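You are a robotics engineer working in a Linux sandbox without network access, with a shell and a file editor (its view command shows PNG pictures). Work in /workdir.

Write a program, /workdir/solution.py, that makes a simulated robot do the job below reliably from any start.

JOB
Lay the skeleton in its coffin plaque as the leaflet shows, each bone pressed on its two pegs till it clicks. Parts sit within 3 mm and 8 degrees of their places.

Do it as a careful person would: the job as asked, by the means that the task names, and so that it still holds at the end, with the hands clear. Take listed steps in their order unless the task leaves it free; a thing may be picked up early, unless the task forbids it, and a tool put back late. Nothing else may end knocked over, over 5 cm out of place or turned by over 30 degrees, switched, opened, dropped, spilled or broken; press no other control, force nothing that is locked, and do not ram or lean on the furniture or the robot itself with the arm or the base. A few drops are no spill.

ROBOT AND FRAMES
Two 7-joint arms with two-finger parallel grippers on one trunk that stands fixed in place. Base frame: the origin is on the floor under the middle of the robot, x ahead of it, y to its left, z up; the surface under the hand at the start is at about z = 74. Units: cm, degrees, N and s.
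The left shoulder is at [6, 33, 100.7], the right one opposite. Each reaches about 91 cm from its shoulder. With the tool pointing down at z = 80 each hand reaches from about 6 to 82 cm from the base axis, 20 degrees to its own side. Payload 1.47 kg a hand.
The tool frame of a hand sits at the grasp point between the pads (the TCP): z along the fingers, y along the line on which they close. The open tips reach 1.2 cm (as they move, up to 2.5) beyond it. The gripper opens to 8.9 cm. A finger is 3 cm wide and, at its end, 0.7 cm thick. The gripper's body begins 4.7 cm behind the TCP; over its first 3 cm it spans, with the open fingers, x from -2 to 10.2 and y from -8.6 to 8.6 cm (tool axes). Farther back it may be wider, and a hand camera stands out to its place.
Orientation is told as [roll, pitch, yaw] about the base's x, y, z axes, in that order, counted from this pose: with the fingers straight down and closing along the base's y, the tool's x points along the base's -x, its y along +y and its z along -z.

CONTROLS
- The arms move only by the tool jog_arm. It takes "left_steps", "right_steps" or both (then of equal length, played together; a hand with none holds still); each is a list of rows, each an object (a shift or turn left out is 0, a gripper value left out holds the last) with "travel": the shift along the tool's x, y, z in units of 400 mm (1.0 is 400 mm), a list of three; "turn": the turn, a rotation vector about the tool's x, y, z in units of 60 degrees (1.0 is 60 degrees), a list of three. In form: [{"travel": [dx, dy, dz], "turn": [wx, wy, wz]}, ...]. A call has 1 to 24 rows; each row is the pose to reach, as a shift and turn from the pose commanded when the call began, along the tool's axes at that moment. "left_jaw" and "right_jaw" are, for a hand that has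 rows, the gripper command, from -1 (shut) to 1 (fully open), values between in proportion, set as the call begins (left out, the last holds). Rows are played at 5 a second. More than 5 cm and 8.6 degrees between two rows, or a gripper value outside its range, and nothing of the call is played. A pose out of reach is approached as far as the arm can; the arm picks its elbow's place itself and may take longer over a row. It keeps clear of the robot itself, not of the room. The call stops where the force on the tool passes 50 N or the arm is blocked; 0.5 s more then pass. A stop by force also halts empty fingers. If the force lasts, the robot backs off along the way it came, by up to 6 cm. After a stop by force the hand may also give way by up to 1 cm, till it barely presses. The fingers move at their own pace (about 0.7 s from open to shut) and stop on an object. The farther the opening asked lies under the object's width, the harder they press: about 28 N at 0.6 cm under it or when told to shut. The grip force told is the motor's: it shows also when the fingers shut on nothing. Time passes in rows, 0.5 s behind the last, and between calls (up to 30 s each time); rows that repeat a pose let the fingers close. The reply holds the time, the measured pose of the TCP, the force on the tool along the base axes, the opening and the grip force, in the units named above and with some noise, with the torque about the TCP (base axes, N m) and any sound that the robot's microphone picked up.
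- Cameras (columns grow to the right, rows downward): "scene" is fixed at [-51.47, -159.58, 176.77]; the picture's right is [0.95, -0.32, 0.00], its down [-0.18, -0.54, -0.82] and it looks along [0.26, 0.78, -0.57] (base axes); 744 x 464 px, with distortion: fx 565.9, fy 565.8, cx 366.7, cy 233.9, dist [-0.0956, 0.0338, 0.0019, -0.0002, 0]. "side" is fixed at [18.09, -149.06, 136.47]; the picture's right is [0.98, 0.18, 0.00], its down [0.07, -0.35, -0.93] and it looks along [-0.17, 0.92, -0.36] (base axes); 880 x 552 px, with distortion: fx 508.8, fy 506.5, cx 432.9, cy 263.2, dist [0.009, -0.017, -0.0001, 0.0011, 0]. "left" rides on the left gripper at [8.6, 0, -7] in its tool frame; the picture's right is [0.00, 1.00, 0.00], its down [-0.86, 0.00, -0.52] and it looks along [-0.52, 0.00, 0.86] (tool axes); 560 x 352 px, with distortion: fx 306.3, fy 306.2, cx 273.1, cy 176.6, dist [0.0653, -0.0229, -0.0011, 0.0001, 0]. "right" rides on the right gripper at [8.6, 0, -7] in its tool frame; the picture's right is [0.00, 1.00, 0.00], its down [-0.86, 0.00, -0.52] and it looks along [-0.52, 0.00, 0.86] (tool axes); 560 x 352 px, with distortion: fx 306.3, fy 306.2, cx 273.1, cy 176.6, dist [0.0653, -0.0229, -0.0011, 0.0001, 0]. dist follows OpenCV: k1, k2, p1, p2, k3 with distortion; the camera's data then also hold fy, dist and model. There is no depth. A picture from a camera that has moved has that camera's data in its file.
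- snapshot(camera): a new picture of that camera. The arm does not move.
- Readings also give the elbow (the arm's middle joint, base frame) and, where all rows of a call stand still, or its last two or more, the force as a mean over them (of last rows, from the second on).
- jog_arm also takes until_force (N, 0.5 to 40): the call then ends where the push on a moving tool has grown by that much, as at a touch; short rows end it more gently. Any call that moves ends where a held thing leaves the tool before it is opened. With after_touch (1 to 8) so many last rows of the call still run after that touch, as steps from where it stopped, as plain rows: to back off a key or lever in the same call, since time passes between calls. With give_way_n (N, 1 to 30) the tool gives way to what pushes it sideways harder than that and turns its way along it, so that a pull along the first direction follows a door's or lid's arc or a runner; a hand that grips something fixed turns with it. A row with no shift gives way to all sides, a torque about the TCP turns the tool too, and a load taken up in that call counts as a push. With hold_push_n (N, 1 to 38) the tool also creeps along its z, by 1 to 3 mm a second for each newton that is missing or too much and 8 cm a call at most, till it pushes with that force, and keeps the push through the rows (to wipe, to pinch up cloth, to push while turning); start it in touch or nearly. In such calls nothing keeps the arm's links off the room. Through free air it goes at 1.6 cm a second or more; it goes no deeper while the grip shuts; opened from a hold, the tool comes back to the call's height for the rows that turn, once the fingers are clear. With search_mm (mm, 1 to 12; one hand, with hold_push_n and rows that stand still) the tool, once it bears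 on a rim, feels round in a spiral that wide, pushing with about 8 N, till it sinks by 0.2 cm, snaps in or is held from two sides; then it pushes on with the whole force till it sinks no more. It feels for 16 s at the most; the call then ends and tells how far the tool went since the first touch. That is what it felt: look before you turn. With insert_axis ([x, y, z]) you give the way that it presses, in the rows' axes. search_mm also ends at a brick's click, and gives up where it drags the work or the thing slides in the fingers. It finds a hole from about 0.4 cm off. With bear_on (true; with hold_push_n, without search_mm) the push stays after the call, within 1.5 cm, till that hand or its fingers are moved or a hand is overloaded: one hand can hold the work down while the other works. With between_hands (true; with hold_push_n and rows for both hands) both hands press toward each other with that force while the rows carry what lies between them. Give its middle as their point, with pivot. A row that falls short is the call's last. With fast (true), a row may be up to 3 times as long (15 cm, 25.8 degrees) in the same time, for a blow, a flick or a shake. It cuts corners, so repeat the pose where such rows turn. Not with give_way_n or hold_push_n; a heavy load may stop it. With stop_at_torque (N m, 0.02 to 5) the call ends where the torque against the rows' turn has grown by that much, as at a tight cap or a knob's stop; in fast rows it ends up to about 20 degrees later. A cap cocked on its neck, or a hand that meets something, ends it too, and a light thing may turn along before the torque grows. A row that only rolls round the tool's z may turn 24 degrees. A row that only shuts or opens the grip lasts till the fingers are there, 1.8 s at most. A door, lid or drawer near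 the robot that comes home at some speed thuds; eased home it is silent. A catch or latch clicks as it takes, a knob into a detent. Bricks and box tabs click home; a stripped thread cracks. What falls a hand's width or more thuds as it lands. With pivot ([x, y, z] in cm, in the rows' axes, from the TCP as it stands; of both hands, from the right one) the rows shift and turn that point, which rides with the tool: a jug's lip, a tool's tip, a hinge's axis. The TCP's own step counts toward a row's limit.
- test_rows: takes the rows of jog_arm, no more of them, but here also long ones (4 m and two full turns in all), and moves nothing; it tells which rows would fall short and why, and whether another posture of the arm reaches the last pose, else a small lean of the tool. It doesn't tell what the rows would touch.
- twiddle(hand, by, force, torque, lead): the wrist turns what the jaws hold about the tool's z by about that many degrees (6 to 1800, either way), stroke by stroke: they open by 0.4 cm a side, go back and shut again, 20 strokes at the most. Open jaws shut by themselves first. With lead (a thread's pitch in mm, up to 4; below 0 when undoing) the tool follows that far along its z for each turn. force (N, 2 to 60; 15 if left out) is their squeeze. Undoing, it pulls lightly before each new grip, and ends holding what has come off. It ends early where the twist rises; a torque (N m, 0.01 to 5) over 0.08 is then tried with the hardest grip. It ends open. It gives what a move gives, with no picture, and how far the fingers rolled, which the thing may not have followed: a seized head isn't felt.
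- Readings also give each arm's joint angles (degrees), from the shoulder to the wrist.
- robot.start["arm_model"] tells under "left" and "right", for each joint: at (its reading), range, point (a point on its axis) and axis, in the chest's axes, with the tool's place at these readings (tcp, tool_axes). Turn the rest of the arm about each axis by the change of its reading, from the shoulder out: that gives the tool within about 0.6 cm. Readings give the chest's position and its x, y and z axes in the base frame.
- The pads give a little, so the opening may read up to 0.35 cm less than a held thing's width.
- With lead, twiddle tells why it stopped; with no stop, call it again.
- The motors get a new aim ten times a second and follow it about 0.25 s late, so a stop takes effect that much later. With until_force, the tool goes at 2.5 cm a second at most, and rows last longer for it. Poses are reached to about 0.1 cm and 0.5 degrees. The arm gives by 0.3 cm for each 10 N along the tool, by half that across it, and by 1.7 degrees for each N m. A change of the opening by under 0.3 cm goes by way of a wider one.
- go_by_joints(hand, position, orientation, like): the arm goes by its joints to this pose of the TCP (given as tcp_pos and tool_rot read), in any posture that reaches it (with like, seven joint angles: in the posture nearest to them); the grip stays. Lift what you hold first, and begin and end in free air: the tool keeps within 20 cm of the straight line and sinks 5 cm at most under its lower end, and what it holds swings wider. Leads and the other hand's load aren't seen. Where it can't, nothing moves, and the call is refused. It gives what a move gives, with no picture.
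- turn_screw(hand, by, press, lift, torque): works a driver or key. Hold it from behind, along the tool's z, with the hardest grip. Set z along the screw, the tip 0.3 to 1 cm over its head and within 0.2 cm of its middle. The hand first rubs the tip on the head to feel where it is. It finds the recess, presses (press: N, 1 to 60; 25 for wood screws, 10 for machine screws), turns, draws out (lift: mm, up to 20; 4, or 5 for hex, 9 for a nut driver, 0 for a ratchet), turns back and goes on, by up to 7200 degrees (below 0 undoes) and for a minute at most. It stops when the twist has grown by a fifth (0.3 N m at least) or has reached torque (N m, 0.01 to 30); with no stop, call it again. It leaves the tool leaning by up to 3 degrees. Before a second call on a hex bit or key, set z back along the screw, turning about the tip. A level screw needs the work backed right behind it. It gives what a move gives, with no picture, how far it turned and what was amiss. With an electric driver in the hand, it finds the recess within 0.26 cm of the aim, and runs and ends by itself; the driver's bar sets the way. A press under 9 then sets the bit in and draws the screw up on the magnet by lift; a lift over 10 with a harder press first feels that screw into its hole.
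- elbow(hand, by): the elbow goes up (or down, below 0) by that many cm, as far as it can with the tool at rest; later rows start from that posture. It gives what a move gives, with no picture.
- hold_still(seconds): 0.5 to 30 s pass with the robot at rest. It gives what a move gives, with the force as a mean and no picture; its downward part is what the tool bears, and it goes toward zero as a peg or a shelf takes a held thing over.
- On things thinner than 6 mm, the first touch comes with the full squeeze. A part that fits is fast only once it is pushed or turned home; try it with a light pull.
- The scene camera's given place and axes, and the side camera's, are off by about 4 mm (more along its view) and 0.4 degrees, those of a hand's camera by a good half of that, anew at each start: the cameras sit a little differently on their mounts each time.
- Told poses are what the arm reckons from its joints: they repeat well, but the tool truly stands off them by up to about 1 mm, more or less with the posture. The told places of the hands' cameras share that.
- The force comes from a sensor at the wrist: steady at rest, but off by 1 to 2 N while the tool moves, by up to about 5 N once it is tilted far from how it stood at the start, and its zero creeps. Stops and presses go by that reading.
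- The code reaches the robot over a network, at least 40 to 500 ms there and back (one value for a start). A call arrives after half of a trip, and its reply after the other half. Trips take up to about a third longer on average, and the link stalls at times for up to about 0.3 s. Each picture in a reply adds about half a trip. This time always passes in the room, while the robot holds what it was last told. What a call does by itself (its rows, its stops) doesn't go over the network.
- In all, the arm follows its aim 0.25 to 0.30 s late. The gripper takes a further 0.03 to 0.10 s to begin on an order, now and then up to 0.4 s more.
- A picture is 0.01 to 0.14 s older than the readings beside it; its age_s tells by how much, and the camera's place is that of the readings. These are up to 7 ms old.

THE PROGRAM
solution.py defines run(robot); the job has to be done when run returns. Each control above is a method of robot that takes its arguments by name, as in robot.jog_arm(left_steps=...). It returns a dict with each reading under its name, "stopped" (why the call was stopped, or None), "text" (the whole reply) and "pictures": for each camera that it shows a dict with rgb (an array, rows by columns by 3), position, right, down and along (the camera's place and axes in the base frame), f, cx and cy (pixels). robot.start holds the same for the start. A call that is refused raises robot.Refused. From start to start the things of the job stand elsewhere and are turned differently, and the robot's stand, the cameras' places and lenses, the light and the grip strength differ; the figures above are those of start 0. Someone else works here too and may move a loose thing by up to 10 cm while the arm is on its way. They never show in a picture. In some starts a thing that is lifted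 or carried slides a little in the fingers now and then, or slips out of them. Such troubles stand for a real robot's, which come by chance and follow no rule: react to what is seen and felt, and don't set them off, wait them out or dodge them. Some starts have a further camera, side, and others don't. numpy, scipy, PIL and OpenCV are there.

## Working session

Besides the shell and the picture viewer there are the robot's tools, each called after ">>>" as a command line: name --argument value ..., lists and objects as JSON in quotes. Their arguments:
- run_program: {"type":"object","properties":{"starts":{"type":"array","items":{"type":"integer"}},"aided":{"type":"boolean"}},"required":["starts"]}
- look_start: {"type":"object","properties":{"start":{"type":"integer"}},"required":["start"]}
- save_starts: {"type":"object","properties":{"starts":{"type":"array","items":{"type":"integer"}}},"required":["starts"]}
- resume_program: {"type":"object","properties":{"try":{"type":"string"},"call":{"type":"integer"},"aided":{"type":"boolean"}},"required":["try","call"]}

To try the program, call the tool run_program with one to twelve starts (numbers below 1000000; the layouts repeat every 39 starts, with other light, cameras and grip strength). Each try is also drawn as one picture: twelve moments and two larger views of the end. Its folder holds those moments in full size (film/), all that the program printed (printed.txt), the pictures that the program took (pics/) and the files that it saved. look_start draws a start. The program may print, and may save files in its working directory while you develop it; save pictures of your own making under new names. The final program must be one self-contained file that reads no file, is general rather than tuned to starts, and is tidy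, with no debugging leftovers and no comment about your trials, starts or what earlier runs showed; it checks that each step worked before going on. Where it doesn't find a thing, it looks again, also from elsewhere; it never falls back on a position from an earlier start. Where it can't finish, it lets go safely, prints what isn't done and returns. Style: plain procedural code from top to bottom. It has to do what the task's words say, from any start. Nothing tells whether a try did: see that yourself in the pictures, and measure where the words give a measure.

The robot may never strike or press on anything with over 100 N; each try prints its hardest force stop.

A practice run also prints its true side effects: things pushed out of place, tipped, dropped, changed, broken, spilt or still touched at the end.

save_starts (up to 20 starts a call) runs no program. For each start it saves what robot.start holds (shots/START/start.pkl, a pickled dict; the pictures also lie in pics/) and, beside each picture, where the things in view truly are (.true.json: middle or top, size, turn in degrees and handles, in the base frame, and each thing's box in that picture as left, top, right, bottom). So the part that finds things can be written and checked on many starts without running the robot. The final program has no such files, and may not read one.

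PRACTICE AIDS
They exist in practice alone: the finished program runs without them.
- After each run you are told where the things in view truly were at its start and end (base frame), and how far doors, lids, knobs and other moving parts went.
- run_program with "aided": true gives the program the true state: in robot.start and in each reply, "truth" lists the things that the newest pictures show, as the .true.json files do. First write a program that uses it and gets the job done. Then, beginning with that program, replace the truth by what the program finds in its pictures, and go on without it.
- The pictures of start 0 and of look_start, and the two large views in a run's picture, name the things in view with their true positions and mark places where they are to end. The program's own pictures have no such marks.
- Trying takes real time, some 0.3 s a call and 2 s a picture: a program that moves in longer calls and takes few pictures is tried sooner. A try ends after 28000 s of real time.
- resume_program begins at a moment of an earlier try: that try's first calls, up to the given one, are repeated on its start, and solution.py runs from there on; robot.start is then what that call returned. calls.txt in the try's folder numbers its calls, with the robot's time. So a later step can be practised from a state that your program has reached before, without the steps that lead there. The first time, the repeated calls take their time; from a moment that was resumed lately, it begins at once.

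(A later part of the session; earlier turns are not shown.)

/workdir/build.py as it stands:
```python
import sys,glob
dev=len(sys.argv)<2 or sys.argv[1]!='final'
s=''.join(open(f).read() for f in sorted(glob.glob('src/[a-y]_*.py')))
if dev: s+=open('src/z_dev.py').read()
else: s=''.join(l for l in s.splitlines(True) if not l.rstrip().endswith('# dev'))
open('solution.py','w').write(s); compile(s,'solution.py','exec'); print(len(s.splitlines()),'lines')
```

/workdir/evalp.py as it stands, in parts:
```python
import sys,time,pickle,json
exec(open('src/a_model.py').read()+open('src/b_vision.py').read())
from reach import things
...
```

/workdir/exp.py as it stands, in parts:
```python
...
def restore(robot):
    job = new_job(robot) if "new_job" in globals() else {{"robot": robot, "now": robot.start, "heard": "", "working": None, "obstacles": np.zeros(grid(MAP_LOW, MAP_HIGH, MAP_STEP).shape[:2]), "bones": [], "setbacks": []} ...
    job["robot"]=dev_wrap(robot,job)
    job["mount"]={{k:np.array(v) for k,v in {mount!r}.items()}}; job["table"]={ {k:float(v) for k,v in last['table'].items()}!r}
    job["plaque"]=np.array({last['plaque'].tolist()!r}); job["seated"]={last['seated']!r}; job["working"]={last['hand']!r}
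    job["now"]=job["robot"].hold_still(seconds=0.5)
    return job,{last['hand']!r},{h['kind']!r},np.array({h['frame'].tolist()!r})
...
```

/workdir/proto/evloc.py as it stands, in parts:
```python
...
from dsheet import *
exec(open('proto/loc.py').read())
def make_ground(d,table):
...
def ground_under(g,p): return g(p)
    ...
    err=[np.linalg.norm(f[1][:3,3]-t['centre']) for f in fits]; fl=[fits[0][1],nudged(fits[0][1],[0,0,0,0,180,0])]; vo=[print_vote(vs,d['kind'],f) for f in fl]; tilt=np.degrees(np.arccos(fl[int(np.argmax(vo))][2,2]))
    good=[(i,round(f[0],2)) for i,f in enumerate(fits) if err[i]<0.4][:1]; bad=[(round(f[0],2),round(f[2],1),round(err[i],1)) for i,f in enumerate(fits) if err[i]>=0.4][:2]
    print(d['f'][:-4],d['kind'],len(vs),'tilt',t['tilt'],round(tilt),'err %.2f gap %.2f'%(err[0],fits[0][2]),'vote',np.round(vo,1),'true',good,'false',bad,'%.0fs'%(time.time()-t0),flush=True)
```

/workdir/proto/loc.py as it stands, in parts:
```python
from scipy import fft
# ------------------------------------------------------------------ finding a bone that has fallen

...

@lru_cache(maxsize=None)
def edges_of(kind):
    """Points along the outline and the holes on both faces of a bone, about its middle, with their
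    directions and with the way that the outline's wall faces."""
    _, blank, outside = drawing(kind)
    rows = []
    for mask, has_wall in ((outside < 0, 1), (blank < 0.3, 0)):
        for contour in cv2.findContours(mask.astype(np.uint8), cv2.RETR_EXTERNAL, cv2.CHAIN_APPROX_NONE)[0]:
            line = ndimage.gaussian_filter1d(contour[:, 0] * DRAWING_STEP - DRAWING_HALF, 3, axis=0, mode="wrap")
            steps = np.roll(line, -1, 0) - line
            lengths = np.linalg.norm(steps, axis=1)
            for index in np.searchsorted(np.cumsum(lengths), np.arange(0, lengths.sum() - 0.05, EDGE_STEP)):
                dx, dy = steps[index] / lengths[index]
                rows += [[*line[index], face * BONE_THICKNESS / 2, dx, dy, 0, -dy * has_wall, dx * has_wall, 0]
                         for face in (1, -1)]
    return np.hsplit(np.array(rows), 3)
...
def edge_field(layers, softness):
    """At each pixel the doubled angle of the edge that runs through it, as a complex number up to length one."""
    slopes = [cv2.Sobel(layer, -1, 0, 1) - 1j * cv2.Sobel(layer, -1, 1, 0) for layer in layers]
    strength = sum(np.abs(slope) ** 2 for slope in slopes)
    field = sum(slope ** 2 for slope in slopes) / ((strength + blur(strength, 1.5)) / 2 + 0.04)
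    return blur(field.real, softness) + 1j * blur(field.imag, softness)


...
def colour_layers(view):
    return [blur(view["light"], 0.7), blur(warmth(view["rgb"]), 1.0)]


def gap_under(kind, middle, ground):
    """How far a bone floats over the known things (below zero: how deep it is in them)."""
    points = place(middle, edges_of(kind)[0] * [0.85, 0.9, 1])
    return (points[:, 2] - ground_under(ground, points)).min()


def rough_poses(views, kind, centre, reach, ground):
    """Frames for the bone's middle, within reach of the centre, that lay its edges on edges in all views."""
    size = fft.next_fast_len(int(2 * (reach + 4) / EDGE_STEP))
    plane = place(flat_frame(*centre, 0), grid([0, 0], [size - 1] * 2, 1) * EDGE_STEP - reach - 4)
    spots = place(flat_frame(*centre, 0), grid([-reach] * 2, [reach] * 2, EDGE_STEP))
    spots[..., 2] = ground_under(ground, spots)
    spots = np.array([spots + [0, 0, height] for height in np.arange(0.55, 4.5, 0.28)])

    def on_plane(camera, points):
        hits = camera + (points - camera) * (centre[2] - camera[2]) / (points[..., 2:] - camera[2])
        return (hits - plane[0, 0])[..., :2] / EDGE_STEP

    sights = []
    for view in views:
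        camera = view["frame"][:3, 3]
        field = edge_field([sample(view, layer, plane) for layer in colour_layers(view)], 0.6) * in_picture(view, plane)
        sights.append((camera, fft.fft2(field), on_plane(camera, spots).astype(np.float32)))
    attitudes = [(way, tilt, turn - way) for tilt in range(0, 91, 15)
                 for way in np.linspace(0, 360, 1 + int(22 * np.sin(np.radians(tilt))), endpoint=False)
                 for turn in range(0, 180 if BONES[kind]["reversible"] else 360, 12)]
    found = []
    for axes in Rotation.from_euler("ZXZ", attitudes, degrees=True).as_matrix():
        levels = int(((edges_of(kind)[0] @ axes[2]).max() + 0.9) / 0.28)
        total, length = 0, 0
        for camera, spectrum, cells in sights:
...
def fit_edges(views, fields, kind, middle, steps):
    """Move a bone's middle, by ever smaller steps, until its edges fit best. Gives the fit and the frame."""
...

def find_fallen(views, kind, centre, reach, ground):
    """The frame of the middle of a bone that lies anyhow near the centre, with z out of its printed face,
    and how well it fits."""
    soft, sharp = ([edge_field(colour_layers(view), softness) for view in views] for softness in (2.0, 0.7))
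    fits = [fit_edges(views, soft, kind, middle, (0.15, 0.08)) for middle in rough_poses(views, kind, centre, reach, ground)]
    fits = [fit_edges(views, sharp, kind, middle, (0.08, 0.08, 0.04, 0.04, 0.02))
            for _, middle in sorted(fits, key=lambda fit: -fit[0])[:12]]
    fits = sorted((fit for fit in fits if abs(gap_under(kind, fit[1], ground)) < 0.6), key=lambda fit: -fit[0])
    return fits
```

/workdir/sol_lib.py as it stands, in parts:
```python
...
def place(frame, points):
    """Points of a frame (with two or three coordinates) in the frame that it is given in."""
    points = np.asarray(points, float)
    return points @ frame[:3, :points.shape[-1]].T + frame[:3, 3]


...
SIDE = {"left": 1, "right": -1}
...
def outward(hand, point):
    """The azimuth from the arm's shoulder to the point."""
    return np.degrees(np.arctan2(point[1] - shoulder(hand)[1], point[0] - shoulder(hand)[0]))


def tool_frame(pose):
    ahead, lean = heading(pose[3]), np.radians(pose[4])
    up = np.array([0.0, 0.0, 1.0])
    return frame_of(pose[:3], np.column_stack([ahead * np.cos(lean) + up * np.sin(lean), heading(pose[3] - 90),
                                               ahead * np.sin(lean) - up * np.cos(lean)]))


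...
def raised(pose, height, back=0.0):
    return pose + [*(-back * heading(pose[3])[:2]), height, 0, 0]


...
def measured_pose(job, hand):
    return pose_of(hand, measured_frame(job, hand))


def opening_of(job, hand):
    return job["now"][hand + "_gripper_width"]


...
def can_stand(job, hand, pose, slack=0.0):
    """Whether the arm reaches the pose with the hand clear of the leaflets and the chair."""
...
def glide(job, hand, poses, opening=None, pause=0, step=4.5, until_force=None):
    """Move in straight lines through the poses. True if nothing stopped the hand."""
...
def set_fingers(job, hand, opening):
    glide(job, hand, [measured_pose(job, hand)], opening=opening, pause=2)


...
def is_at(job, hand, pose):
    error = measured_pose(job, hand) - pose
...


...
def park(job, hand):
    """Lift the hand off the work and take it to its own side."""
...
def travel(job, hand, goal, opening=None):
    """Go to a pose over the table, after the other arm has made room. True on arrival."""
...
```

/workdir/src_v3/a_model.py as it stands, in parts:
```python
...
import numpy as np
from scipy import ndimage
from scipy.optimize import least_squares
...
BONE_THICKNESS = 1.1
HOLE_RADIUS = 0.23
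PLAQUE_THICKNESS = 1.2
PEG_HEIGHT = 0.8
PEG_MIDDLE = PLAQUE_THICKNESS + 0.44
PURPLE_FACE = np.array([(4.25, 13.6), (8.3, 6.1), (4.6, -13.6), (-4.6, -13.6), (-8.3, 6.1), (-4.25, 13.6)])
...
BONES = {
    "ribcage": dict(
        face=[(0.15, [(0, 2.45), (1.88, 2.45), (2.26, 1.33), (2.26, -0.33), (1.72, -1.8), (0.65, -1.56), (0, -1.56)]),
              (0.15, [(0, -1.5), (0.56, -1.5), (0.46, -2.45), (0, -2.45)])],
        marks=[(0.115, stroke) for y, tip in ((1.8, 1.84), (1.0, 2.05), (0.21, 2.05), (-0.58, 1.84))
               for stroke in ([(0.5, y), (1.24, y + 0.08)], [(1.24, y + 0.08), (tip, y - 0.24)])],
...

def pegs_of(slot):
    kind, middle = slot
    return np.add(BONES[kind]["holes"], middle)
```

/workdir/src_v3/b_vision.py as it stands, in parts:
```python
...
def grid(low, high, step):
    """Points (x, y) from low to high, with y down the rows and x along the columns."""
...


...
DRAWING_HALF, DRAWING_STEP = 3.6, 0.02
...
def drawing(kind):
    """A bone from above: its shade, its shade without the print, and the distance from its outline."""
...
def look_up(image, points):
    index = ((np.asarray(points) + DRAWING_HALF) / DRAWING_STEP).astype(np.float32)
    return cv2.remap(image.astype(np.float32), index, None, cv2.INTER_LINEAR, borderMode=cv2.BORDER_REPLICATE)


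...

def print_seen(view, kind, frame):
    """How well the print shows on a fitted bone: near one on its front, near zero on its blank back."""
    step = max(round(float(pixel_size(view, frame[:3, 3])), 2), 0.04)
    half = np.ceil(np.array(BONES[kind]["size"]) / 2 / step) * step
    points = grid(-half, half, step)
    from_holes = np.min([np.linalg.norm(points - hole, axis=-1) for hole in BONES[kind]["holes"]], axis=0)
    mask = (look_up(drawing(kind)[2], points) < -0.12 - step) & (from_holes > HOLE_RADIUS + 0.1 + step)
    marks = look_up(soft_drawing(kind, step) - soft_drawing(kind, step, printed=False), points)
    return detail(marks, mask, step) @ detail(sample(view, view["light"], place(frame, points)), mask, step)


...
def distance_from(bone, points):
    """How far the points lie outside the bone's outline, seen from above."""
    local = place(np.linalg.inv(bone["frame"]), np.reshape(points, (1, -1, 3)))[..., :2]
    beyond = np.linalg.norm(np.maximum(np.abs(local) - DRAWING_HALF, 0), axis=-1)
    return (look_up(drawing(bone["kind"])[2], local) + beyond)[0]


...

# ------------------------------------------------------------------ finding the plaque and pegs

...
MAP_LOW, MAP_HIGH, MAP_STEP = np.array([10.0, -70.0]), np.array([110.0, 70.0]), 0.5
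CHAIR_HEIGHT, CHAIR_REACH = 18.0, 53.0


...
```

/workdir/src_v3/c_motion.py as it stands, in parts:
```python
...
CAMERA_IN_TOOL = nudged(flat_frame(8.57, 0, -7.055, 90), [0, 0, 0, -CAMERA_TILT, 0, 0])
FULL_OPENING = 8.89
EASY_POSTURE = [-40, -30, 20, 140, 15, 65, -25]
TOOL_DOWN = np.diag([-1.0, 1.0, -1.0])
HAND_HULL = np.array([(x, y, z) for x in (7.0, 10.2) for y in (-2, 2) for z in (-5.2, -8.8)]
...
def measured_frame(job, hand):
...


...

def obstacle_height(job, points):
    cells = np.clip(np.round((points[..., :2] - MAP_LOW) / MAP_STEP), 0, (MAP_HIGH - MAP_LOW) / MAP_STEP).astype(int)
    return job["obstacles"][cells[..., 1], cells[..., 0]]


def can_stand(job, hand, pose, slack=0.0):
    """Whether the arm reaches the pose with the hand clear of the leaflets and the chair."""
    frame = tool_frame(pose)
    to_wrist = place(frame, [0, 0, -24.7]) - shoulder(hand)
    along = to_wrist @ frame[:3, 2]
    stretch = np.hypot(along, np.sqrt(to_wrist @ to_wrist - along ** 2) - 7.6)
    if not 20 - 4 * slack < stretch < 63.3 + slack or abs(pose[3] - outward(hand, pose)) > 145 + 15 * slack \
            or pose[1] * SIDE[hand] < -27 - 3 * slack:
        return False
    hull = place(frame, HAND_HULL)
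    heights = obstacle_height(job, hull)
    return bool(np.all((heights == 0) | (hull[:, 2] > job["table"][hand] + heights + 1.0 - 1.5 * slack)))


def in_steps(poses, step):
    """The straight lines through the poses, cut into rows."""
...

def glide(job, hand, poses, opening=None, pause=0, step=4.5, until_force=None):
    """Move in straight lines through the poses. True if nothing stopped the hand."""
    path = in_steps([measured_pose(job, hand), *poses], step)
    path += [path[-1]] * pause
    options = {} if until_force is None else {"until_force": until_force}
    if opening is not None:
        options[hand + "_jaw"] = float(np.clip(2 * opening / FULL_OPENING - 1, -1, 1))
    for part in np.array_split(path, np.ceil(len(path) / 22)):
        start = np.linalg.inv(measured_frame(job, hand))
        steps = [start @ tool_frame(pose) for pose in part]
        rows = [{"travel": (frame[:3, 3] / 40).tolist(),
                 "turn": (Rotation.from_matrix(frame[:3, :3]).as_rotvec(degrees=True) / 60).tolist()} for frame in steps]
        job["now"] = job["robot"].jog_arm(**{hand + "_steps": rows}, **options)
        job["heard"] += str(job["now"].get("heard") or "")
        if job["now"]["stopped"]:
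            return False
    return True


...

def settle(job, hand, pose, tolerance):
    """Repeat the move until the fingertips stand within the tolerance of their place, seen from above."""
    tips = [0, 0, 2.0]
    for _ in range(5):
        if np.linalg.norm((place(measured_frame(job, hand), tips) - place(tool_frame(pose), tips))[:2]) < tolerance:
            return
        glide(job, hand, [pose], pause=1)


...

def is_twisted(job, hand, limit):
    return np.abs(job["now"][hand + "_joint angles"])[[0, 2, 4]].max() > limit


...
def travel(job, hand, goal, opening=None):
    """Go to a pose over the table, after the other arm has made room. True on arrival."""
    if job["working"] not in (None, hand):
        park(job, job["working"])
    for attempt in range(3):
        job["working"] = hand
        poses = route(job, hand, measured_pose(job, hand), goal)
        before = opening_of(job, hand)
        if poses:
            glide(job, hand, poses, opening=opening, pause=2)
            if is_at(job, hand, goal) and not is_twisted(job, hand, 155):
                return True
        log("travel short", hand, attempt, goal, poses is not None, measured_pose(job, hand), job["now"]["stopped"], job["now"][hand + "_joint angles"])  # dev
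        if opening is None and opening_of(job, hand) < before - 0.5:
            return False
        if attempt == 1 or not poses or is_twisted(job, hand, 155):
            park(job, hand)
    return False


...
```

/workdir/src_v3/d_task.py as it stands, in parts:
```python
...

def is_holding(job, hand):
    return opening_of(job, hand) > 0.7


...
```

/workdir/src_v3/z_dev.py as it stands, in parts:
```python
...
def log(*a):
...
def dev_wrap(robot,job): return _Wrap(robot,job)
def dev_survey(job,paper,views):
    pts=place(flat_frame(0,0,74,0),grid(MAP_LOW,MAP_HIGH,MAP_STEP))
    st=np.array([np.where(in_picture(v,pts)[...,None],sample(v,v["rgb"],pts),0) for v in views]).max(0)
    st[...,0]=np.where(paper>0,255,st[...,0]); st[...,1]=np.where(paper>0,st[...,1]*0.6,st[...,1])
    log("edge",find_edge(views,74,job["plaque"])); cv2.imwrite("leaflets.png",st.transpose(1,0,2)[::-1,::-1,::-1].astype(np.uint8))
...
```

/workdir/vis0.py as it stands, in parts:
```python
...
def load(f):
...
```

```bash
cd /workdir; sed -i "s/round(f\[2\],1),//; s/'err %.2f gap %.2f'%(err\[0\],fits\[0\]\[2\])/'err %.2f'%(err[0])/" proto/evloc.py; export OMP_NUM_THREADS=1 OPENBLAS_NUM_THREADS=1; (timeout 560 python3 proto/evloc.py 0 > /tmp/l0.txt 2>&1 &  timeout 560 python3 proto/evloc.py 1 > /tmp/l1.txt 2>&1; wait); cat /tmp/l0.txt /tmp/l1.txt | sed 's/np.float64//g;s/np.float32//g;s/[()]//g'
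```

```text
start16/d0165 shin 4 tilt 0 2 err 0.05 vote [2.3 0. ] true [0, 0.73] false [0.38, 9.4, 0.37, 9.4] 9s
start16/d0282 forearm 4 tilt 0 3 err 0.08 vote [2.2 0. ] true [0, 0.85] false [0.43, 0.5, 0.29, 0.9] 8s
start18/d0153 shin 4 tilt 0 1 err 0.11 vote [2.2 0. ] true [0, 0.85] false [0.37, 0.6, 0.35, 1.2] 8s
start18/d0249 hand 4 tilt 90 90 err 0.11 vote [ 0.2 -0.2] true [0, 0.73] false [0.47, 0.7, 0.44, 0.7] 15s
start18/d0299 upper arm 3 tilt 180 179 err 0.13 vote [-0.5  0. ] true [0, 0.92] false [0.63, 0.5, 0.59, 0.4] 6s
start2/d0150 thigh 4 tilt 0 4 err 0.15 vote [1.9 0. ] true [0, 0.65] false [0.41, 7.5, 0.4, 7.4] 9s
start2/d0211 foot 4 tilt 180 176 err 0.13 vote [-0.9  0. ] true [0, 0.79] false [0.4, 2.6, 0.39, 2.6] 14s
start2/d0268 hand 4 tilt 0 1 err 0.12 vote [2.2 0. ] true [0, 0.85] false [0.38, 6.9, 0.35, 6.6] 10s
start6/d0286 hand 3 tilt 0 8 err 0.19 vote [1.5 0. ] true [0, 0.83] false [0.38, 1.7, 0.37, 12.2] 7s
start7/d0241 hand 4 tilt 90 89 err 0.19 vote [ 0.  -0.1] true [0, 0.52] false [0.38, 13.2, 0.37, 13.2] 14s
start7/d0310 forearm 3 tilt 90 91 err 0.40 vote [-0.1  0. ] true [2, 0.61] false [0.66, 0.4, 0.63, 0.4] 7s
start9/d0243 foot 4 tilt 180 180 err 0.18 vote [-0.9  0. ] true [0, 0.96] false [0.43, 0.9, 0.42, 2.7] 15s
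start9/d0306 forearm 3 tilt 90 90 err 0.15 vote [0.2 0. ] true [0, 0.85] false [0.42, 7.9, 0.42, 7.9] 6s
start16/d0225 upper arm 4 tilt 0 1 err 0.16 vote [2.2 0. ] true [0, 0.91] false [0.42, 7.3, 0.42, 7.3] 9s
start16/d0312 upper arm 3 tilt 90 89 err 0.07 vote [-0.2  0. ] true [0, 0.74] false [0.45, 0.5, 0.4, 0.7] 6s
start18/d0219 forearm 4 tilt 39 40 err 0.09 vote [2.1 0. ] true [0, 0.76] false [0.38, 5.7, 0.38, 5.7] 8s
start18/d0274 forearm 3 tilt 180 178 err 0.12 vote [-0.7  0. ] true [0, 0.93] false [0.6, 0.4, 0.6, 0.5] 5s
start2/d0120 thigh 4 tilt 15 14 err 0.17 vote [1.6 0. ] true [0, 0.87] false [0.4, 5.6, 0.39, 5.6] 9s
start2/d0181 shin 4 tilt 133 134 err 0.07 vote [-0.7  0. ] true [0, 0.79] false [0.37, 7.9, 0.37, 6.8] 9s
start2/d0241 forearm 3 tilt 157 158 err 0.10 vote [-0.9  0. ] true [0, 0.93] false [0.34, 0.5, 0.31, 4.1] 5s
start6/d0178 shin 4 tilt 90 87 err 0.10 vote [-0.1  0.2] true [0, 0.79] false [0.42, 5.1, 0.41, 4.5] 6s
start7/d0210 shin 4 tilt 37 38 err 0.13 vote [1.8 0. ] true [0, 0.87] false [0.38, 6.6, 0.34, 5.7] 9s
start7/d0273 forearm 4 tilt 180 179 err 0.35 vote [-1.1  0. ] true [0, 0.78] false [0.38, 3.1, 0.37, 3.1] 8s
start9/d0208 foot 4 tilt 0 0 err 0.22 vote [2.2 0. ] true [0, 0.91] false [0.52, 0.8, 0.52, 0.8] 10s
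start9/d0272 upper arm 4 tilt 90 90 err 0.11 vote [ 0.2 -0.2] true [0, 0.86] false [0.38, 8.3, 0.36, 6.3] 5s
start9/d0373 forearm 3 tilt 0 1 err 0.08 vote [1.7 0. ] true [0, 0.92] false [0.75, 11.5, 0.75, 11.5] 6s
```

```bash
cd /workdir; cat exp.py e1.py; grep -n "PLAN\|close look\|gripped" runs/013_start29/log.txt | head -5 | cut -c1-150; ls runs/013_start29 | grep "^v" | head -20 | tr '\n' ' '; python3 -c "
import pickle;d=pickle.load(open('shots/0/start.pkl','rb'));print([j['range'] for j in d['arm_model']['left']['joints']] if 'joints' in d['arm_model']['left'] else d['arm_model']['left'])"
```

```text
# exp.py try call body.py : dev build + a driver that restores the job from the v-pkl of that call
import sys,pickle,subprocess,numpy as np,glob,os
t,call,body=sys.argv[1],int(sys.argv[2]),sys.argv[3]
subprocess.run(['python3','build.py'])
vs=sorted(glob.glob(f'runs/{t}/v*.pkl')); mount={}
for f in vs:
    n=int(f[-8:-4])
    if n>call: break
    d=pickle.load(open(f,'rb')); mount[d['hand']]=d['mount'].tolist(); last=d
for f in vs:
    e=pickle.load(open(f,'rb'))
    if not np.any(mount.get(e['hand'],0)) and np.any(e['mount']): mount[e['hand']]=e['mount'].tolist()
    if all(np.any(m) for m in mount.values()): break
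hs=[f for f in sorted(glob.glob(f'runs/{t}/h*.pkl')) if int(f[-8:-4])<=call]
h=pickle.load(open(hs[-1],'rb')) if hs else dict(kind=None,frame=np.eye(4))
s=f'''

def restore(robot):
    job = new_job(robot) if "new_job" in globals() else {{"robot": robot, "now": robot.start, "heard": "", "working": None, "obstacles": np.zeros(grid(MAP_LOW, MAP_HIGH, MAP_STEP).shape[:2]), "bones": [], "setbacks": []}}
    job["robot"]=dev_wrap(robot,job)
    job["mount"]={{k:np.array(v) for k,v in {mount!r}.items()}}; job["table"]={ {k:float(v) for k,v in last['table'].items()}!r}
    job["plaque"]=np.array({last['plaque'].tolist()!r}); job["seated"]={last['seated']!r}; job["working"]={last['hand']!r}
    job["now"]=job["robot"].hold_still(seconds=0.5)
    return job,{last['hand']!r},{h['kind']!r},np.array({h['frame'].tolist()!r})
'''
open('solution.py','a').write(s+open(body).read())
def run(robot):
    job,hand,kind,frame=restore(robot)
    slot=("thigh",(-1.9,-2.8)); flip=[0,0,0,0,0,-180]
    held=np.linalg.inv(measured_frame(job,hand))@frame
    def aim():
        nonlocal held
        pose=pose_for(hand,held,nudged(slot_frame(job,hand,slot),flip))
        travel(job,hand,hover(pose))
        view=take_picture(job,hand); tool=view["tool"]
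        frame,likeness=fit_held(view,kind,tool@held); held=np.linalg.inv(tool)@frame
        track_plaque(job,hand,view,slot)
        return pose_for(hand,held,nudged(slot_frame(job,hand,slot),flip))
    def tip(p): return place(measured_frame(job,hand),held[:3,3])-place(tool_frame(p),held[:3,3])
    pose=aim()
    glide(job,hand,[raised(pose,3.0),raised(pose,2.5)],pause=2); print("arrive",tip(pose).round(2))
    for i in range(3): glide(job,hand,[raised(pose,2.5)],pause=1); print("settle",tip(pose).round(2))
    for h in (2.2,1.9,1.6,1.3): glide(job,hand,[raised(pose,h)],step=0.15); print("down",tip(pose).round(2))
    job["now"]=job["robot"].hold_still(seconds=1); print("still",tip(pose).round(2))
    glide(job,hand,[raised(pose,3.0)]); print("up",tip(pose).round(2))
    glide(job,hand,[raised(pose,2.5)],pause=2); print("arrive",tip(pose).round(2))
    glide(job,hand,[raised(pose,1.3)],step=0.15,until_force=8); print("down",tip(pose).round(2))
    for dx,dy in [(0,0),(-.1,0),(-.2,0),(-.3,0),(-.4,0),(.1,0),(-.15,.1),(-.15,.2),(-.15,-.1),(-.15,-.2)]:
        pose=aim(); p=pose+[dx,dy,0,0,0]
        glide(job,hand,[raised(p,1.8),raised(p,1.3)],pause=2); settle(job,hand,raised(p,1.3),0.04)
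        glide(job,hand,[raised(p,1.0)],step=0.15); a=tip(pose)
        t=not glide(job,hand,[raised(p,0.25)],step=0.06,until_force=2.5)
        print((dx,dy),"before",a.round(2),"touch",t,tip(pose).round(2),job["now"][hand+"_force"],job["now"].get("heard"),job["plaque"][:2,3].round(2))
        if "snap" in job["heard"]: break
        glide(job,hand,[raised(p,2.0)])
5:#44 PLAN ribcage hand=right turn=0 lean=10 slot=[ribcage,[0,5.50]] cost=12.78 flip=0 [58.58, -18.99] t 89.50
6:#49 close look ribcage 0.88 [58.62, -18.89] 149.88 was [58.58, -18.99] print 0.89
8:#54 gripped ribcage like 0.88 moved [-0.03, -0.08] -0.05 w 4.80 true [[-0.05,-0.08,0.03,0,0]]
13:#63 PLAN skull hand=left turn=0 lean=10 slot=[skull,[0,10.60]] cost=6.87 flip=0 [40.7, -15.93] t 142.00
14:#67 close look skull 0.89 [40.54, -15.76] -169.23 was [40.7, -15.93] print 0.89
v0006.pkl v0008.pkl v0010.pkl v0012.pkl v0016.pkl v0018.pkl v0020.pkl v0022.pkl v0024.pkl v0026.pkl v0028.pkl v0036.pkl v0038.pkl v0040.pkl v0049.pkl v0054.pkl v0057.pkl v0067.pkl v0072.pkl v0075.pkl {'at': [65.32, -35.82, -46.76, 120.29, -25.14, 86.45, -153.81], 'range': [[-175.0, 175.0], [-116.0, 118.0], [-175.0, 175.0], [-3.0, 181.0], [-175.0, 175.0], [-95.0, 178.0], [-175.0, 175.0]], 'point': [[6.0, 33.0, 0.0], [6.0, 33.0, 0.0], [-1.16, 48.58, 23.76], [3.53, 47.53, 25.86], [36.05, 35.19, 30.71], [36.05, 35.19, 30.71], [42.85, 31.81, 21.0]], 'axis': [[0.0, 0.0, -1.0], [0.9086, 0.4176, 0.0], [0.2444, -0.5318, -0.8109], [0.3758, 0.8228, -0.4263], [-0.8951, 0.4414, 0.0627], [0.4421, 0.897, -0.0025], [0.0018, 0.0019, 1.0]], 'slides': [False, False, False, False, False, False, False], 'tcp': [42.82, 31.78, 6.02], 'tool_axes': [[-1.0, 0.0008, 0.0018], [0.0008, 1.0, -0.0019], [-0.0018, -0.0019, -1.0]]}
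```

```bash
cd /workdir; grep "^5[0-3] " runs/013_start29/trace.txt | cut -c1-110; cat > e2.py <<'E'
def run(robot):
    job,hand,kind,frame=restore(robot)
    for o in (4.45,4.1,5.8,4.55,0,5.8):
        set_fingers(job,hand,o); print(o,opening_of(job,hand),job["now"][hand+"_grip_force"],job["now"]["time"])
    here=measured_pose(job,hand); glide(job,hand,[raised(here,8)],opening=3)
    for hand in ("right","left"):
      for spot in ((46,0),(58,5*SIDE[hand]),(66,22*SIDE[hand]),(50,24*SIDE[hand])):
        for turn in (0,45,-45,75,-75):
            az=outward(hand,spot)+turn
            p0=np.array([*spot,81.,az,5]); p1=np.array([*spot,81.,az,60])
            if not can_stand(job,hand,p1) or (hand=="right" and place(tool_frame(p1),[0,0,-25])[1]<-24): print(hand,spot,turn,"no"); continue
            if not travel(job,hand,p0): print(hand,spot,turn,"no start"); continue
            t=job["now"]["time"]; glide(job,hand,[p1],pause=2); q=np.round(job["now"][hand+"_joint angles"]).astype(int).tolist(); ok=is_at(job,hand,p1); t=job["now"]["time"]-t; el=job["now"][hand+"_elbow"]
            glide(job,hand,[p0],pause=2)
            print(hand,spot,turn,ok,"%.1f"%t,q,np.round(el).astype(int).tolist(),"back",is_at(job,hand,p0),np.round(job["now"][hand+"_joint angles"]).astype(int).tolist()[2::2])
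    park(job,hand)
E
python3 exp.py 013_start29 52 e2.py
```

```text
50 jog_arm t=117.8 r [58.33, -19.41, 77.95] [0.0, 9.9, 59.9] w=6.0 F=[-0.1, 0.0, 0.0] q=[-21, 44, 46, 101, -42
51 jog_arm t=121.1 r [58.35, -19.39, 76.37] [0.0, 9.9, 59.9] w=6.04 F=[-0.1, -0.4, 0.8] q=[-20, 45, 45, 101, -
52 jog_arm t=121.9 r [58.29, -19.5, 76.78] [0.0, 9.9, 59.9] w=6.0 F=[-0.2, -0.3, 0.2] q=[-21, 44, 45, 101, -43
53 jog_arm t=123.5 r [58.31, -19.47, 76.82] [0.0, 9.9, 59.9] w=4.8 F=[-0.1, -0.2, 0.2] q=[-21, 44, 45, 101, -4
1251 lines
```

>>> resume_program --try "013_start29" --call 52 --aided true

```text
start 29: the program ran to its end; ended at 422 s after 111 calls; force stops 0; side effects: none; picture: runs/014_start29/film.png
truly, at the start (base frame, cm): coffin plaque middle [59.0, 9.0, 75.0], turned -90.0 degrees; flat skeleton ribcage middle [58.6, -18.9, 74.5], turned 150.0 degrees; flat skeleton skull middle [40.7, -15.9, 74.5], turned -169.0 degrees; flat skeleton pelvis middle [66.4, -16.4, 74.5], turned -73.0 degrees; thigh bone middle [64.8, 30.2, 74.5], turned -165.0 degrees; thigh bone middle [68.6, -9.9, 74.5], turned -62.0 degrees; shin bone middle [60.6, 37.8, 74.5], turned 85.0 degrees; shin bone middle [50.4, -9.1, 74.5], turned -52.0 degrees; flat skeleton foot middle [51.4, 27.2, 74.5], turned -120.0 degrees; flat skeleton foot middle [45.8, -3.8, 74.5], turned -166.0 degrees; upper arm bone middle [64.1, 22.4, 74.5], turned -100.0 degrees; upper arm bone middle [58.5, -11.5, 74.5], turned 21.0 degrees; forearm bone middle [38.0, 12.9, 74.5], turned -128.0 degrees; forearm bone middle [38.1, -3.2, 74.5], turned 16.0 degrees; flat skeleton hand middle [58.1, -3.5, 74.5], turned 136.0 degrees; flat skeleton hand middle [49.5, -18.2, 74.5], turned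 23.0 degrees
truly, at the end (base frame, cm): coffin plaque middle [59.0, 9.0, 75.0], turned -90.0 degrees; flat skeleton ribcage middle [58.6, -18.9, 74.5], turned 150.0 degrees; flat skeleton skull middle [40.7, -15.9, 74.5], turned -169.0 degrees; flat skeleton pelvis middle [66.4, -16.4, 74.5], turned -73.0 degrees; thigh bone middle [64.8, 30.2, 74.5], turned -165.0 degrees; thigh bone middle [68.6, -9.9, 74.5], turned -62.0 degrees; shin bone middle [60.6, 37.8, 74.5], turned 85.0 degrees; shin bone middle [50.4, -9.1, 74.5], turned -52.0 degrees; flat skeleton foot middle [48.8, 31.6, 74.5], turned -121.0 degrees; flat skeleton foot middle [45.8, -3.8, 74.5], turned -166.0 degrees; upper arm bone middle [64.1, 22.4, 74.5], turned -100.0 degrees; upper arm bone middle [58.5, -11.5, 74.5], turned 21.0 degrees; forearm bone middle [38.0, 12.9, 74.5], turned -128.0 degrees; forearm bone middle [38.1, -3.2, 74.5], turned 16.0 degrees; flat skeleton hand middle [58.1, -3.5, 74.5], turned 136.0 degrees; flat skeleton hand middle [49.5, -18.2, 74.5], turned 23.0 degrees
5, 138] [24, -18, 119] back True [32, -30, 95]
right (66, -22) 0 no
right (66, -22) 45 no
right (66, -22) -45 True 2.6 [18, 32, 6, 114, -101, 50, 140] [25, -26, 123] back True [29, -29, 64]
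right (66, -22) 75 no
right (66, -22) -75 True 2.6 [28, 45, 1, 92, -67, 70, 134] [28, -21, 118] back True [23, -24, 91]
right (50, -24) 0 no
right (50, -24) 45 no
right (50, -24) -45 True 2.6 [4, 14, 27, 145, -104, 58, 154] [17, -30, 128] back True [32, -18, 60]
right (50, -24) 75 no
right (50, -24) -75 True 2.6 [16, 26, 22, 126, -72, 76, 151] [22, -26, 125] back True [28, -18, 90]
left (46, 0) 0 True 3.1 [-22, 28, 57, 140, -172, 36, 150] [23, 35, 125] back True [45, -30, 21]
left (46, 0) 45 True 2.6 [41, 22, 15, 133, -104, 55, 148] [17, 22, 126] back True [30, -24, 64]
left (46, 0) -45 True 2.6 [-48, 70, 64, 139, -35, -3, -58] [28, 51, 109] back True [50, -29, -26]
left (46, 0) 75 True 2.6 [54, 33, 8, 113, -70, 72, 144] [17, 16, 123] back True [22, -20, 91]
left (46, 0) -75 True 2.7 [-45, 75, 71, 119, -14, 40, -92] [30, 50, 107] back True [54, -31, -55]
left (58, 5) 0 True 2.6 [64, 49, -42, 134, -13, -56, 37] [20, 12, 117] back True [37, -30, 19]
left (58, 5) 45 True 2.6 [43, 30, -2, 118, -99, 47, 142] [20, 20, 124] back True [23, -23, 61]
left (58, 5) -45 True 2.7 [-49, 75, 65, 124, -34, 2, -58] [28, 52, 106] back True [43, -31, -27]
left (58, 5) 75 True 2.6 [51, 42, -5, 97, -64, 68, 135] [21, 15, 119] back True [16, -19, 88]
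left (58, 5) -75 True 2.6 [-43, 78, 70, 101, -12, 45, -91] [31, 49, 105] back True [48, -34, -56]
left (66, 22) 0 True 2.6 [41, 48, -38, 130, -13, -54, 34] [27, 19, 117] back True [33, -28, 17]
left (66, 22) 45 True 2.6 [29, 32, -8, 114, -97, 44, 141] [24, 24, 123] back True [20, -22, 60]
left (66, 22) -45 True 2.6 [-64, 74, 65, 121, -28, 2, -61] [23, 57, 106] back True [40, -29, -28]
left (66, 22) 75 True 2.6 [36, 46, -10, 92, -61, 66, 132] [26, 19, 118] back True [12, -16, 86]
left (66, 22) -75 True 2.6 [-57, 77, 68, 96, -9, 46, -93] [26, 54, 106] back True [44, -32, -58]
left (50, 24) 0 True 3.2 [29, 36, -17, 160, -2, -75, 11] [25, 24, 122] back True [26, -8, 6]
left (50, 24) 45 True 2.7 [18, 13, 13, 145, -102, 55, 154] [17, 28, 128] back True [17, -12, 56]
left (50, 24) -45 True 2.6 [-68, 27, 62, 144, 94, 31, -158] [16, 46, 126] back True [32, -4, -44]
left (50, 24) 75 True 2.6 [28, 24, 8, 127, -69, 71, 150] [20, 24, 125] back True [13, -12, 86]
left (50, 24) -75 True 2.6 [-62, 36, 52, 130, 44, 48, -136] [19, 49, 122] back True [35, -4, -74]
```

```bash
cd /workdir; head -17 runs/014_start29/printed.txt; cat runs/014_start29/log.txt | cut -c1-200 | head
```

```text
4.45 4.8 10.5 124.4
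4.1 4.8 21.8 125.6
5.8 5.8 0.1 127.0
4.55 4.8 7.4 128.4
0 4.8 26.0 129.8
5.8 5.8 0.1 131.2
right (46, 0) 0 True 2.6 [-44, 61, 72, 142, -163, 44, 108] [29, -48, 114] back True [71, -59, 39]
right (46, 0) 45 True 3.2 [-53, 83, 67, 132, -78, 11, -26] [27, -54, 102] back True [74, -59, -8]
right (46, 0) -45 True 2.6 [14, 28, 44, 133, -109, 67, 146] [22, -25, 125] back True [60, -48, 79]
right (46, 0) 75 False 3.1 [-47, 88, 79, 117, -45, 48, -68] [30, -51, 101] back True [74, -57, -40]
right (46, 0) -75 True 2.6 [33, 37, 32, 113, -80, 83, 147] [22, -19, 121] back True [50, -40, 104]
right (58, -5) 0 True 2.6 [-33, 46, 59, 126, -164, 34, 127] [28, -42, 119] back True [49, -42, 26]
right (58, -5) 45 no
right (58, -5) -45 True 2.6 [25, 31, 18, 118, -104, 55, 141] [23, -23, 123] back True [38, -34, 68]
right (58, -5) 75 no
right (58, -5) -75 True 2.6 [38, 43, 11, 97, -73, 75, 138] [24, -18, 119] back True [32, -30, 95]
right (66, -22) 0 no
#14 NOTE jog_arm [the right forearm leant on something, up to 27 N,stops so far: 1,stopped in row 10 (right hand): the arm was blocked (forearm on something outside); the commanded pose is now the mea
#15 NOTE jog_arm [stops so far: 1]
#16 NOTE jog_arm [stops so far: 1]
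#17 NOTE jog_arm [stops so far: 1]
#18 NOTE jog_arm [stops so far: 1]
#19 NOTE jog_arm [stops so far: 1]
#20 NOTE jog_arm [the right forearm leant on something, up to 31 N,stops so far: 2,stopped in row 9 (right hand): the arm was blocked (forearm on something outside); the commanded pose is now the meas
#21 NOTE jog_arm [stops so far: 2]
#22 NOTE jog_arm [stops so far: 2]
#23 NOTE jog_arm [stops so far: 2]
```

```bash
cd /workdir; python3 - <<'E'
import re
def sub(path, old, new, count=1):
    s=open(path).read(); assert s.count(old)>=1, (path, old); 
    if count==1: assert s.count(old)==1, ("many", old)
    open(path,'w').write(s.replace(old,new))
A,B,C,D='src/a_model.py','src/b_vision.py','src/c_motion.py','src/d_task.py'
sub(A,"from scipy import ndimage","from scipy import fft, ndimage")
sub(A,"PEG_HEIGHT = 0.8\n","PLAQUE_RIM = 0.45\nPEG_HEIGHT = 0.8\n")
sub(A,"""def pegs_of(slot):""",'''def height_at(relief, points):
    """The height that a map of heights holds under the points."""
    last = np.array(relief["heights"].shape[::-1]) - 1
    cells = np.clip(np.round((points[..., :2] - relief["corner"]) / relief["step"]), 0, last).astype(int)
    return relief["heights"][cells[..., 1], cells[..., 0]]


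def pegs_of(slot):''')
sub(B,"""    index = ((np.asarray(points) + DRAWING_HALF) / DRAWING_STEP).astype(np.float32)
    return cv2.remap(image.astype(np.float32), index, None, cv2.INTER_LINEAR, borderMode=cv2.BORDER_REPLICATE)
""","""    index = (points + DRAWING_HALF) / DRAWING_STEP
    return ndimage.map_coordinates(image, [index[..., 1], index[..., 0]], np.float32, order=1, mode="nearest")
""")
sub(B,"np.reshape(points, (1, -1, 3)))[..., :2]","np.atleast_2d(points))[..., :2]")
sub(B,"""    return (look_up(drawing(bone["kind"])[2], local) + beyond)[0]""","""    return look_up(drawing(bone["kind"])[2], local) + beyond""")
sub(B,"""CHAIR_HEIGHT
    return heights""","""CHAIR_HEIGHT
    return dict(corner=MAP_LOW, step=MAP_STEP, heights=heights)""")

# ---- the locator
s=open('proto/loc.py').read().replace("from scipy import fft\n","").replace("ground_under(","height_at(")
a=s.index("def gap_under"); b=s.index("def rough_poses")
s=s[:a]+'''@lru_cache(maxsize=None)
def faces_of(kind):
    """Points all over both faces of a bone, about its middle, but for where pegs may stand in its holes."""
    points = grid((-3, -3), (3, 3), 0.25).reshape(-1, 2)
    points = points[(look_up(drawing(kind)[2], points) < -0.1) & (from_holes(kind, points) > 0.45)]
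    return np.array([(x, y, face * BONE_THICKNESS / 2) for x, y in points for face in (1, -1)])


def may_rest(kind, middle, ground):
    """Whether the bone neither lies deep in the known things nor floats high over them."""
    points = place(middle, faces_of(kind))
    return -0.6 < (points[:, 2] - height_at(ground, points)).min() < 1.3


'''+s[b:]
s=s.replace("""        if len(poses) < 36 and sum(np.linalg.norm((middle - other)[:3, 3]) < 0.8 for other in poses) < 3 \\
                and abs(gap_under(kind, middle, ground)) < 0.6:""","""        if len(poses) < 36 and sum(np.linalg.norm((middle - other)[:3, 3]) < 0.8 for other in poses) < 3 \\
                and may_rest(kind, middle, ground):""")
a=s.index("def find_fallen")
s=s[:a]+'''def find_fallen(views, kind, centre, reach, ground):
    """The frame of the middle of a bone that lies in any attitude near the centre, or None."""
    soft, sharp = ([edge_field(colour_layers(view), softness) for view in views] for softness in (2.0, 0.7))
    fits = [fit_edges(views, soft, kind, middle, (0.15, 0.08)) for middle in rough_poses(views, kind, centre, reach, ground)]
    fits = [fit_edges(views, sharp, kind, middle, (0.08, 0.08, 0.04, 0.04, 0.02))
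            for _, middle in sorted(fits, key=lambda fit: -fit[0])[:12]]
    log("fallen fits", [(fit[0], fit[1][:3, 3], may_rest(kind, fit[1], ground)) for fit in sorted(fits, key=lambda fit: -fit[0])[:12:4]])  # dev
    fits = [fit for fit in fits if fit[0] > 0.52 and may_rest(kind, fit[1], ground)]
    return max(fits, key=lambda fit: fit[0])[1] if fits else None


'''
t=open(B).read(); mark="# ------------------------------------------------------------------ finding the plaque and pegs"
open(B,'w').write(t.replace(mark,s+mark))
sub(B,"""    from_holes = np.min([np.linalg.norm(points - hole, axis=-1) for hole in BONES[kind]["holes"]], axis=0)
    mask = (look_up(drawing(kind)[2], points) < -0.12 - step) & (from_holes > HOLE_RADIUS + 0.1 + step)""",
"""    mask = (look_up(drawing(kind)[2], points) < -0.12 - step) & (from_holes(kind, points) > HOLE_RADIUS + 0.1 + step)""")
sub(B,"def print_seen(",'''def from_holes(kind, points):
    return np.min([np.linalg.norm(points - hole, axis=-1) for hole in BONES[kind]["holes"]], axis=0)


def print_seen(''')

# ---- motion
sub(C,'''def obstacle_height(job, points):
    cells = np.clip(np.round((points[..., :2] - MAP_LOW) / MAP_STEP), 0, (MAP_HIGH - MAP_LOW) / MAP_STEP).astype(int)
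    return job["obstacles"][cells[..., 1], cells[..., 0]]
''','''def is_holding(job, hand):
    return opening_of(job, hand) > 0.7 and job["now"][hand + "_grip_force"] > 2.5
''')
sub(C,"heights = obstacle_height(job, hull)",'heights = height_at(job["obstacles"], hull)')
s=open(C).read(); a=s.index("def glide"); b=s.index("def settle")
s=s[:a]+'''def play_rows(job, hand, poses, options):
    """One call of the arm through the poses. Gives why it stopped, or None."""
    start = np.linalg.inv(measured_frame(job, hand))
    rows = [{"travel": (frame[:3, 3] / 40).tolist(),
             "turn": (Rotation.from_matrix(frame[:3, :3]).as_rotvec(degrees=True) / 60).tolist()}
            for frame in (start @ tool_frame(pose) for pose in poses)]
    try:
        job["now"] = job["robot"].jog_arm(**{hand + "_steps": rows}, **options)
    except job["robot"].Refused as refusal:
        return str(refusal)
    job["heard"] += str(job["now"].get("heard") or "")
    return job["now"]["stopped"]


def glide(job, hand, poses, opening=None, pause=0, step=4.5, until_force=None):
    """Move in straight lines through the poses. True if nothing stopped the hand.

    The move goes on after a stop for a lost thing if the fingers hold what they held before."""
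    options = {} if until_force is None else {"until_force": until_force}
    if opening is not None:
        options[hand + "_jaw"] = float(np.clip(2 * opening / FULL_OPENING - 1, -1, 1))
    holding = is_holding(job, hand)
    for _ in range(3):
        path = in_steps([measured_pose(job, hand), *poses], step)
        stop = None
        for part in np.array_split(path + [path[-1]] * pause, np.ceil((len(path) + pause) / 22)):
            stop = stop or play_rows(job, hand, part, options)
        if not stop or "left the tool" not in stop or is_holding(job, hand) != holding:
            return not stop
        here = measured_pose(job, hand)
        poses = path[int(np.argmin([np.linalg.norm(pose - here) for pose in path])):]
    return False


def set_fingers(job, hand, opening):
    glide(job, hand, [measured_pose(job, hand)], opening=opening, pause=2)


def take_hold(job, hand, width):
    """Shut the fingers on a bone of about that width, no harder than carrying it needs. True if they hold."""
    for opening in np.arange(width - SQUEEZE, max(0.4 * width, 0.3), -SQUEEZE):
        set_fingers(job, hand, opening)
        if job["now"][hand + "_grip_force"] > 6:
            break
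    return is_holding(job, hand)


'''+s[b:]
open(C,'w').write(s)
sub(C,"FULL_OPENING = 8.89\n","FULL_OPENING = 8.89\nSQUEEZE = 0.36\n")
sub(C,"        before = opening_of(job, hand)\n","        holding = is_holding(job, hand)\n")
sub(C,"        if opening is None and opening_of(job, hand) < before - 0.5:","        if holding and not is_holding(job, hand):")
sub(C,"""            if is_at(job, hand, goal) and not is_twisted(job, hand, 155):""","""            if is_at(job, hand, goal) and not is_twisted(job, hand):""")
sub(C,"not poses or is_twisted(job, hand, 155):","not poses or is_twisted(job, hand):")
sub(C,"def is_twisted(job, hand, limit):","def is_twisted(job, hand):")
sub(C,".max() > limit",".max() > 155")
sub('src/z_dev.py',"def dev_survey(job,paper,views):","def dev_survey(job,paper,views):\n    paper=paper['heights']")
E
grep -h "close look" runs/013_*/log.txt | grep print | awk '{print $NF, $4}' | sort -n | head -8 | tr '\n' ';'; grep -h "calibrate" runs/013_*/log.txt | sed 's/.*\] \[/[/' | cut -c1-130 | head -24; grep -h "gripped" runs/013_*/log.txt | sed 's/#[0-9]* gripped //; s/ like.* w / /; s/ true.*//' | sort | uniq -c | awk '{printf "%s; ", $0}' | tr -s ' '; python3 -c "import scipy; print(scipy.__version__)"
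```

```text
0.66 foot;0.69 foot;0.76 upper;0.76 upper;0.77 forearm;0.79 hand;0.80 foot;0.80 foot;[0.12, -0.05, -0.14, 0.31, -0.04, 0.09, 69.93, 5.33, 73.95, -93.29] felt 73.98 res 0.08 0.27
[0.15, -0.08, 0.38, -0.16, -0.14, 0.05, 69.97, 5.43, 73.99, -93.23] felt 74.00 res 0.15 0.40
[-0.07, 0.25, 0.09, 0.2, 0.15, -0.06, 58.41, 12.29, 73.97, -88.62] felt 74.71 res 0.16 0.38
[0.05, 0.42, -0.17, 0.44, -0.39, -0.03, 48.71, 12.67, 74.0, -88.14] felt 74.02 res 0.13 0.52
[0.11, 0.21, -0.26, 0.32, -0.01, -0.07, 55.67, 14.9, 74.04, -90.19] felt 74.01 res 0.17 0.37
[-0.18, 0.15, -0.03, 0.06, 0.01, -0.05, 55.63, 14.85, 73.97, -90.28] felt 74.00 res 0.12 0.37
[-0.11, 0.16, -0.05, 0.31, 0.06, 0.22, 64.07, 13.84, 74.03, -90.1] felt 74.04 res 0.11 0.34
[0.06, 0.13, 0.16, 0.03, -0.07, -0.01, 64.0, 14.01, 74.0, -90.05] felt 74.00 res 0.10 0.27
[-0.09, 0.16, -0.54, 0.18, 0.14, 0.02, 50.7, -0.04, 73.99, -87.55] felt 74.01 res 0.12 0.27
[0.0, -0.24, -0.06, -0.03, 0.07, -0.04, 50.62, -0.0, 74.07, -87.5] felt 74.61 res 0.13 0.35
[-0.05, 0.13, -0.31, -0.04, 0.26, 0.14, 64.56, 9.58, 74.0, -90.55] felt 73.98 res 0.10 0.25
[0.44, 0.16, 0.04, 0.07, 0.09, -0.04, 64.64, 9.57, 74.0, -90.52] felt 73.99 res 0.11 0.26
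[0.17, -0.12, -0.47, -0.16, 0.11, 0.05, 70.13, 3.92, 73.93, -88.05] felt 73.98 res 0.20 0.51
[0.06, 0.11, 0.15, -0.05, -0.05, -0.03, 70.11, 4.2, 73.92, -87.95] felt 73.97 res 0.14 0.37
[-0.09, 0.31, 0.02, -0.1, 0.27, 0.11, 64.07, 8.97, 73.93, -89.97] felt 73.97 res 0.14 0.34
[0.17, 0.25, 0.3, -0.08, -0.11, 0.13, 63.98, 9.09, 74.01, -89.83] felt 73.96 res 0.22 0.59
[-0.03, -0.04, -0.3, -0.22, 0.1, 0.18, 57.42, 1.29, 73.88, -99.48] felt 73.94 res 0.25 0.60
[0.06, 0.23, -0.11, -0.05, 0.06, -0.13, 57.53, 1.35, 73.95, -99.38] felt 73.97 res 0.19 0.43
[-0.2, -0.05, 0.0, -0.08, 0.34, -0.1, 58.98, 8.98, 73.92, -89.96] felt 73.98 res 0.13 0.32
[0.2, 0.26, -0.11, 0.1, -0.21, 0.06, 58.9, 9.01, 73.9, -90.15] felt 73.88 res 0.16 0.63
[-0.01, 0.09, -0.22, -0.11, 0.21, 0.17, 56.27, 13.54, 74.03, 176.44] felt 74.07 res 0.09 0.28
[0.04, 0.47, -0.05, 0.09, -0.22, -0.18, 56.16, 13.54, 73.99, 176.6] felt 73.97 res 0.15 0.39
[0.16, 0.33, -0.06, 0.25, 0.02, 0.05, 65.47, 5.37, 74.1, -89.45] felt 74.04 res 0.18 0.72
[0.05, 0.03, 0.07, 0.3, 0.38, -0.09, 65.43, 5.46, 73.95, -89.29] felt 73.99 res 0.15 0.35
 3 foot 1.98; 13 foot 1.99; 11 foot 2.00; 2 forearm 1.82; 1 forearm 1.83; 4 forearm 1.84; 5 forearm 1.85; 4 forearm 1.87; 8 forearm 1.88; 2 forearm 1.89; 1 forearm 3.07; 5 hand 2.18; 13 hand 2.20; 9 hand 2.21; 1 hand 2.84; 1 pelvis 2.72; 1 pelvis 2.73; 2 pelvis 5.38; 3 pelvis 5.39; 6 pelvis 5.40; 1 pelvis 5.41; 5 ribcage 4.79; 11 ribcage 4.80; 2 ribcage 4.81; 2 shin 1.82; 6 shin 1.83; 8 shin 1.84; 8 shin 1.85; 1 skull 4.19; 12 skull 4.20; 3 skull 4.21; 1 thigh 1.29; 2 thigh 1.34; 8 thigh 1.36; 1 thigh 1.37; 2 thigh 1.39; 6 thigh 1.40; 1 thigh 1.41; 3 thigh 1.44; 1 thigh 4.99; 1 upper arm 1.82; 5 upper arm 1.83; 4 upper arm 1.84; 5 upper arm 1.85; 1 upper arm 1.87; 7 upper arm 1.88; 1 upper arm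 1.89; 1.16.1
```

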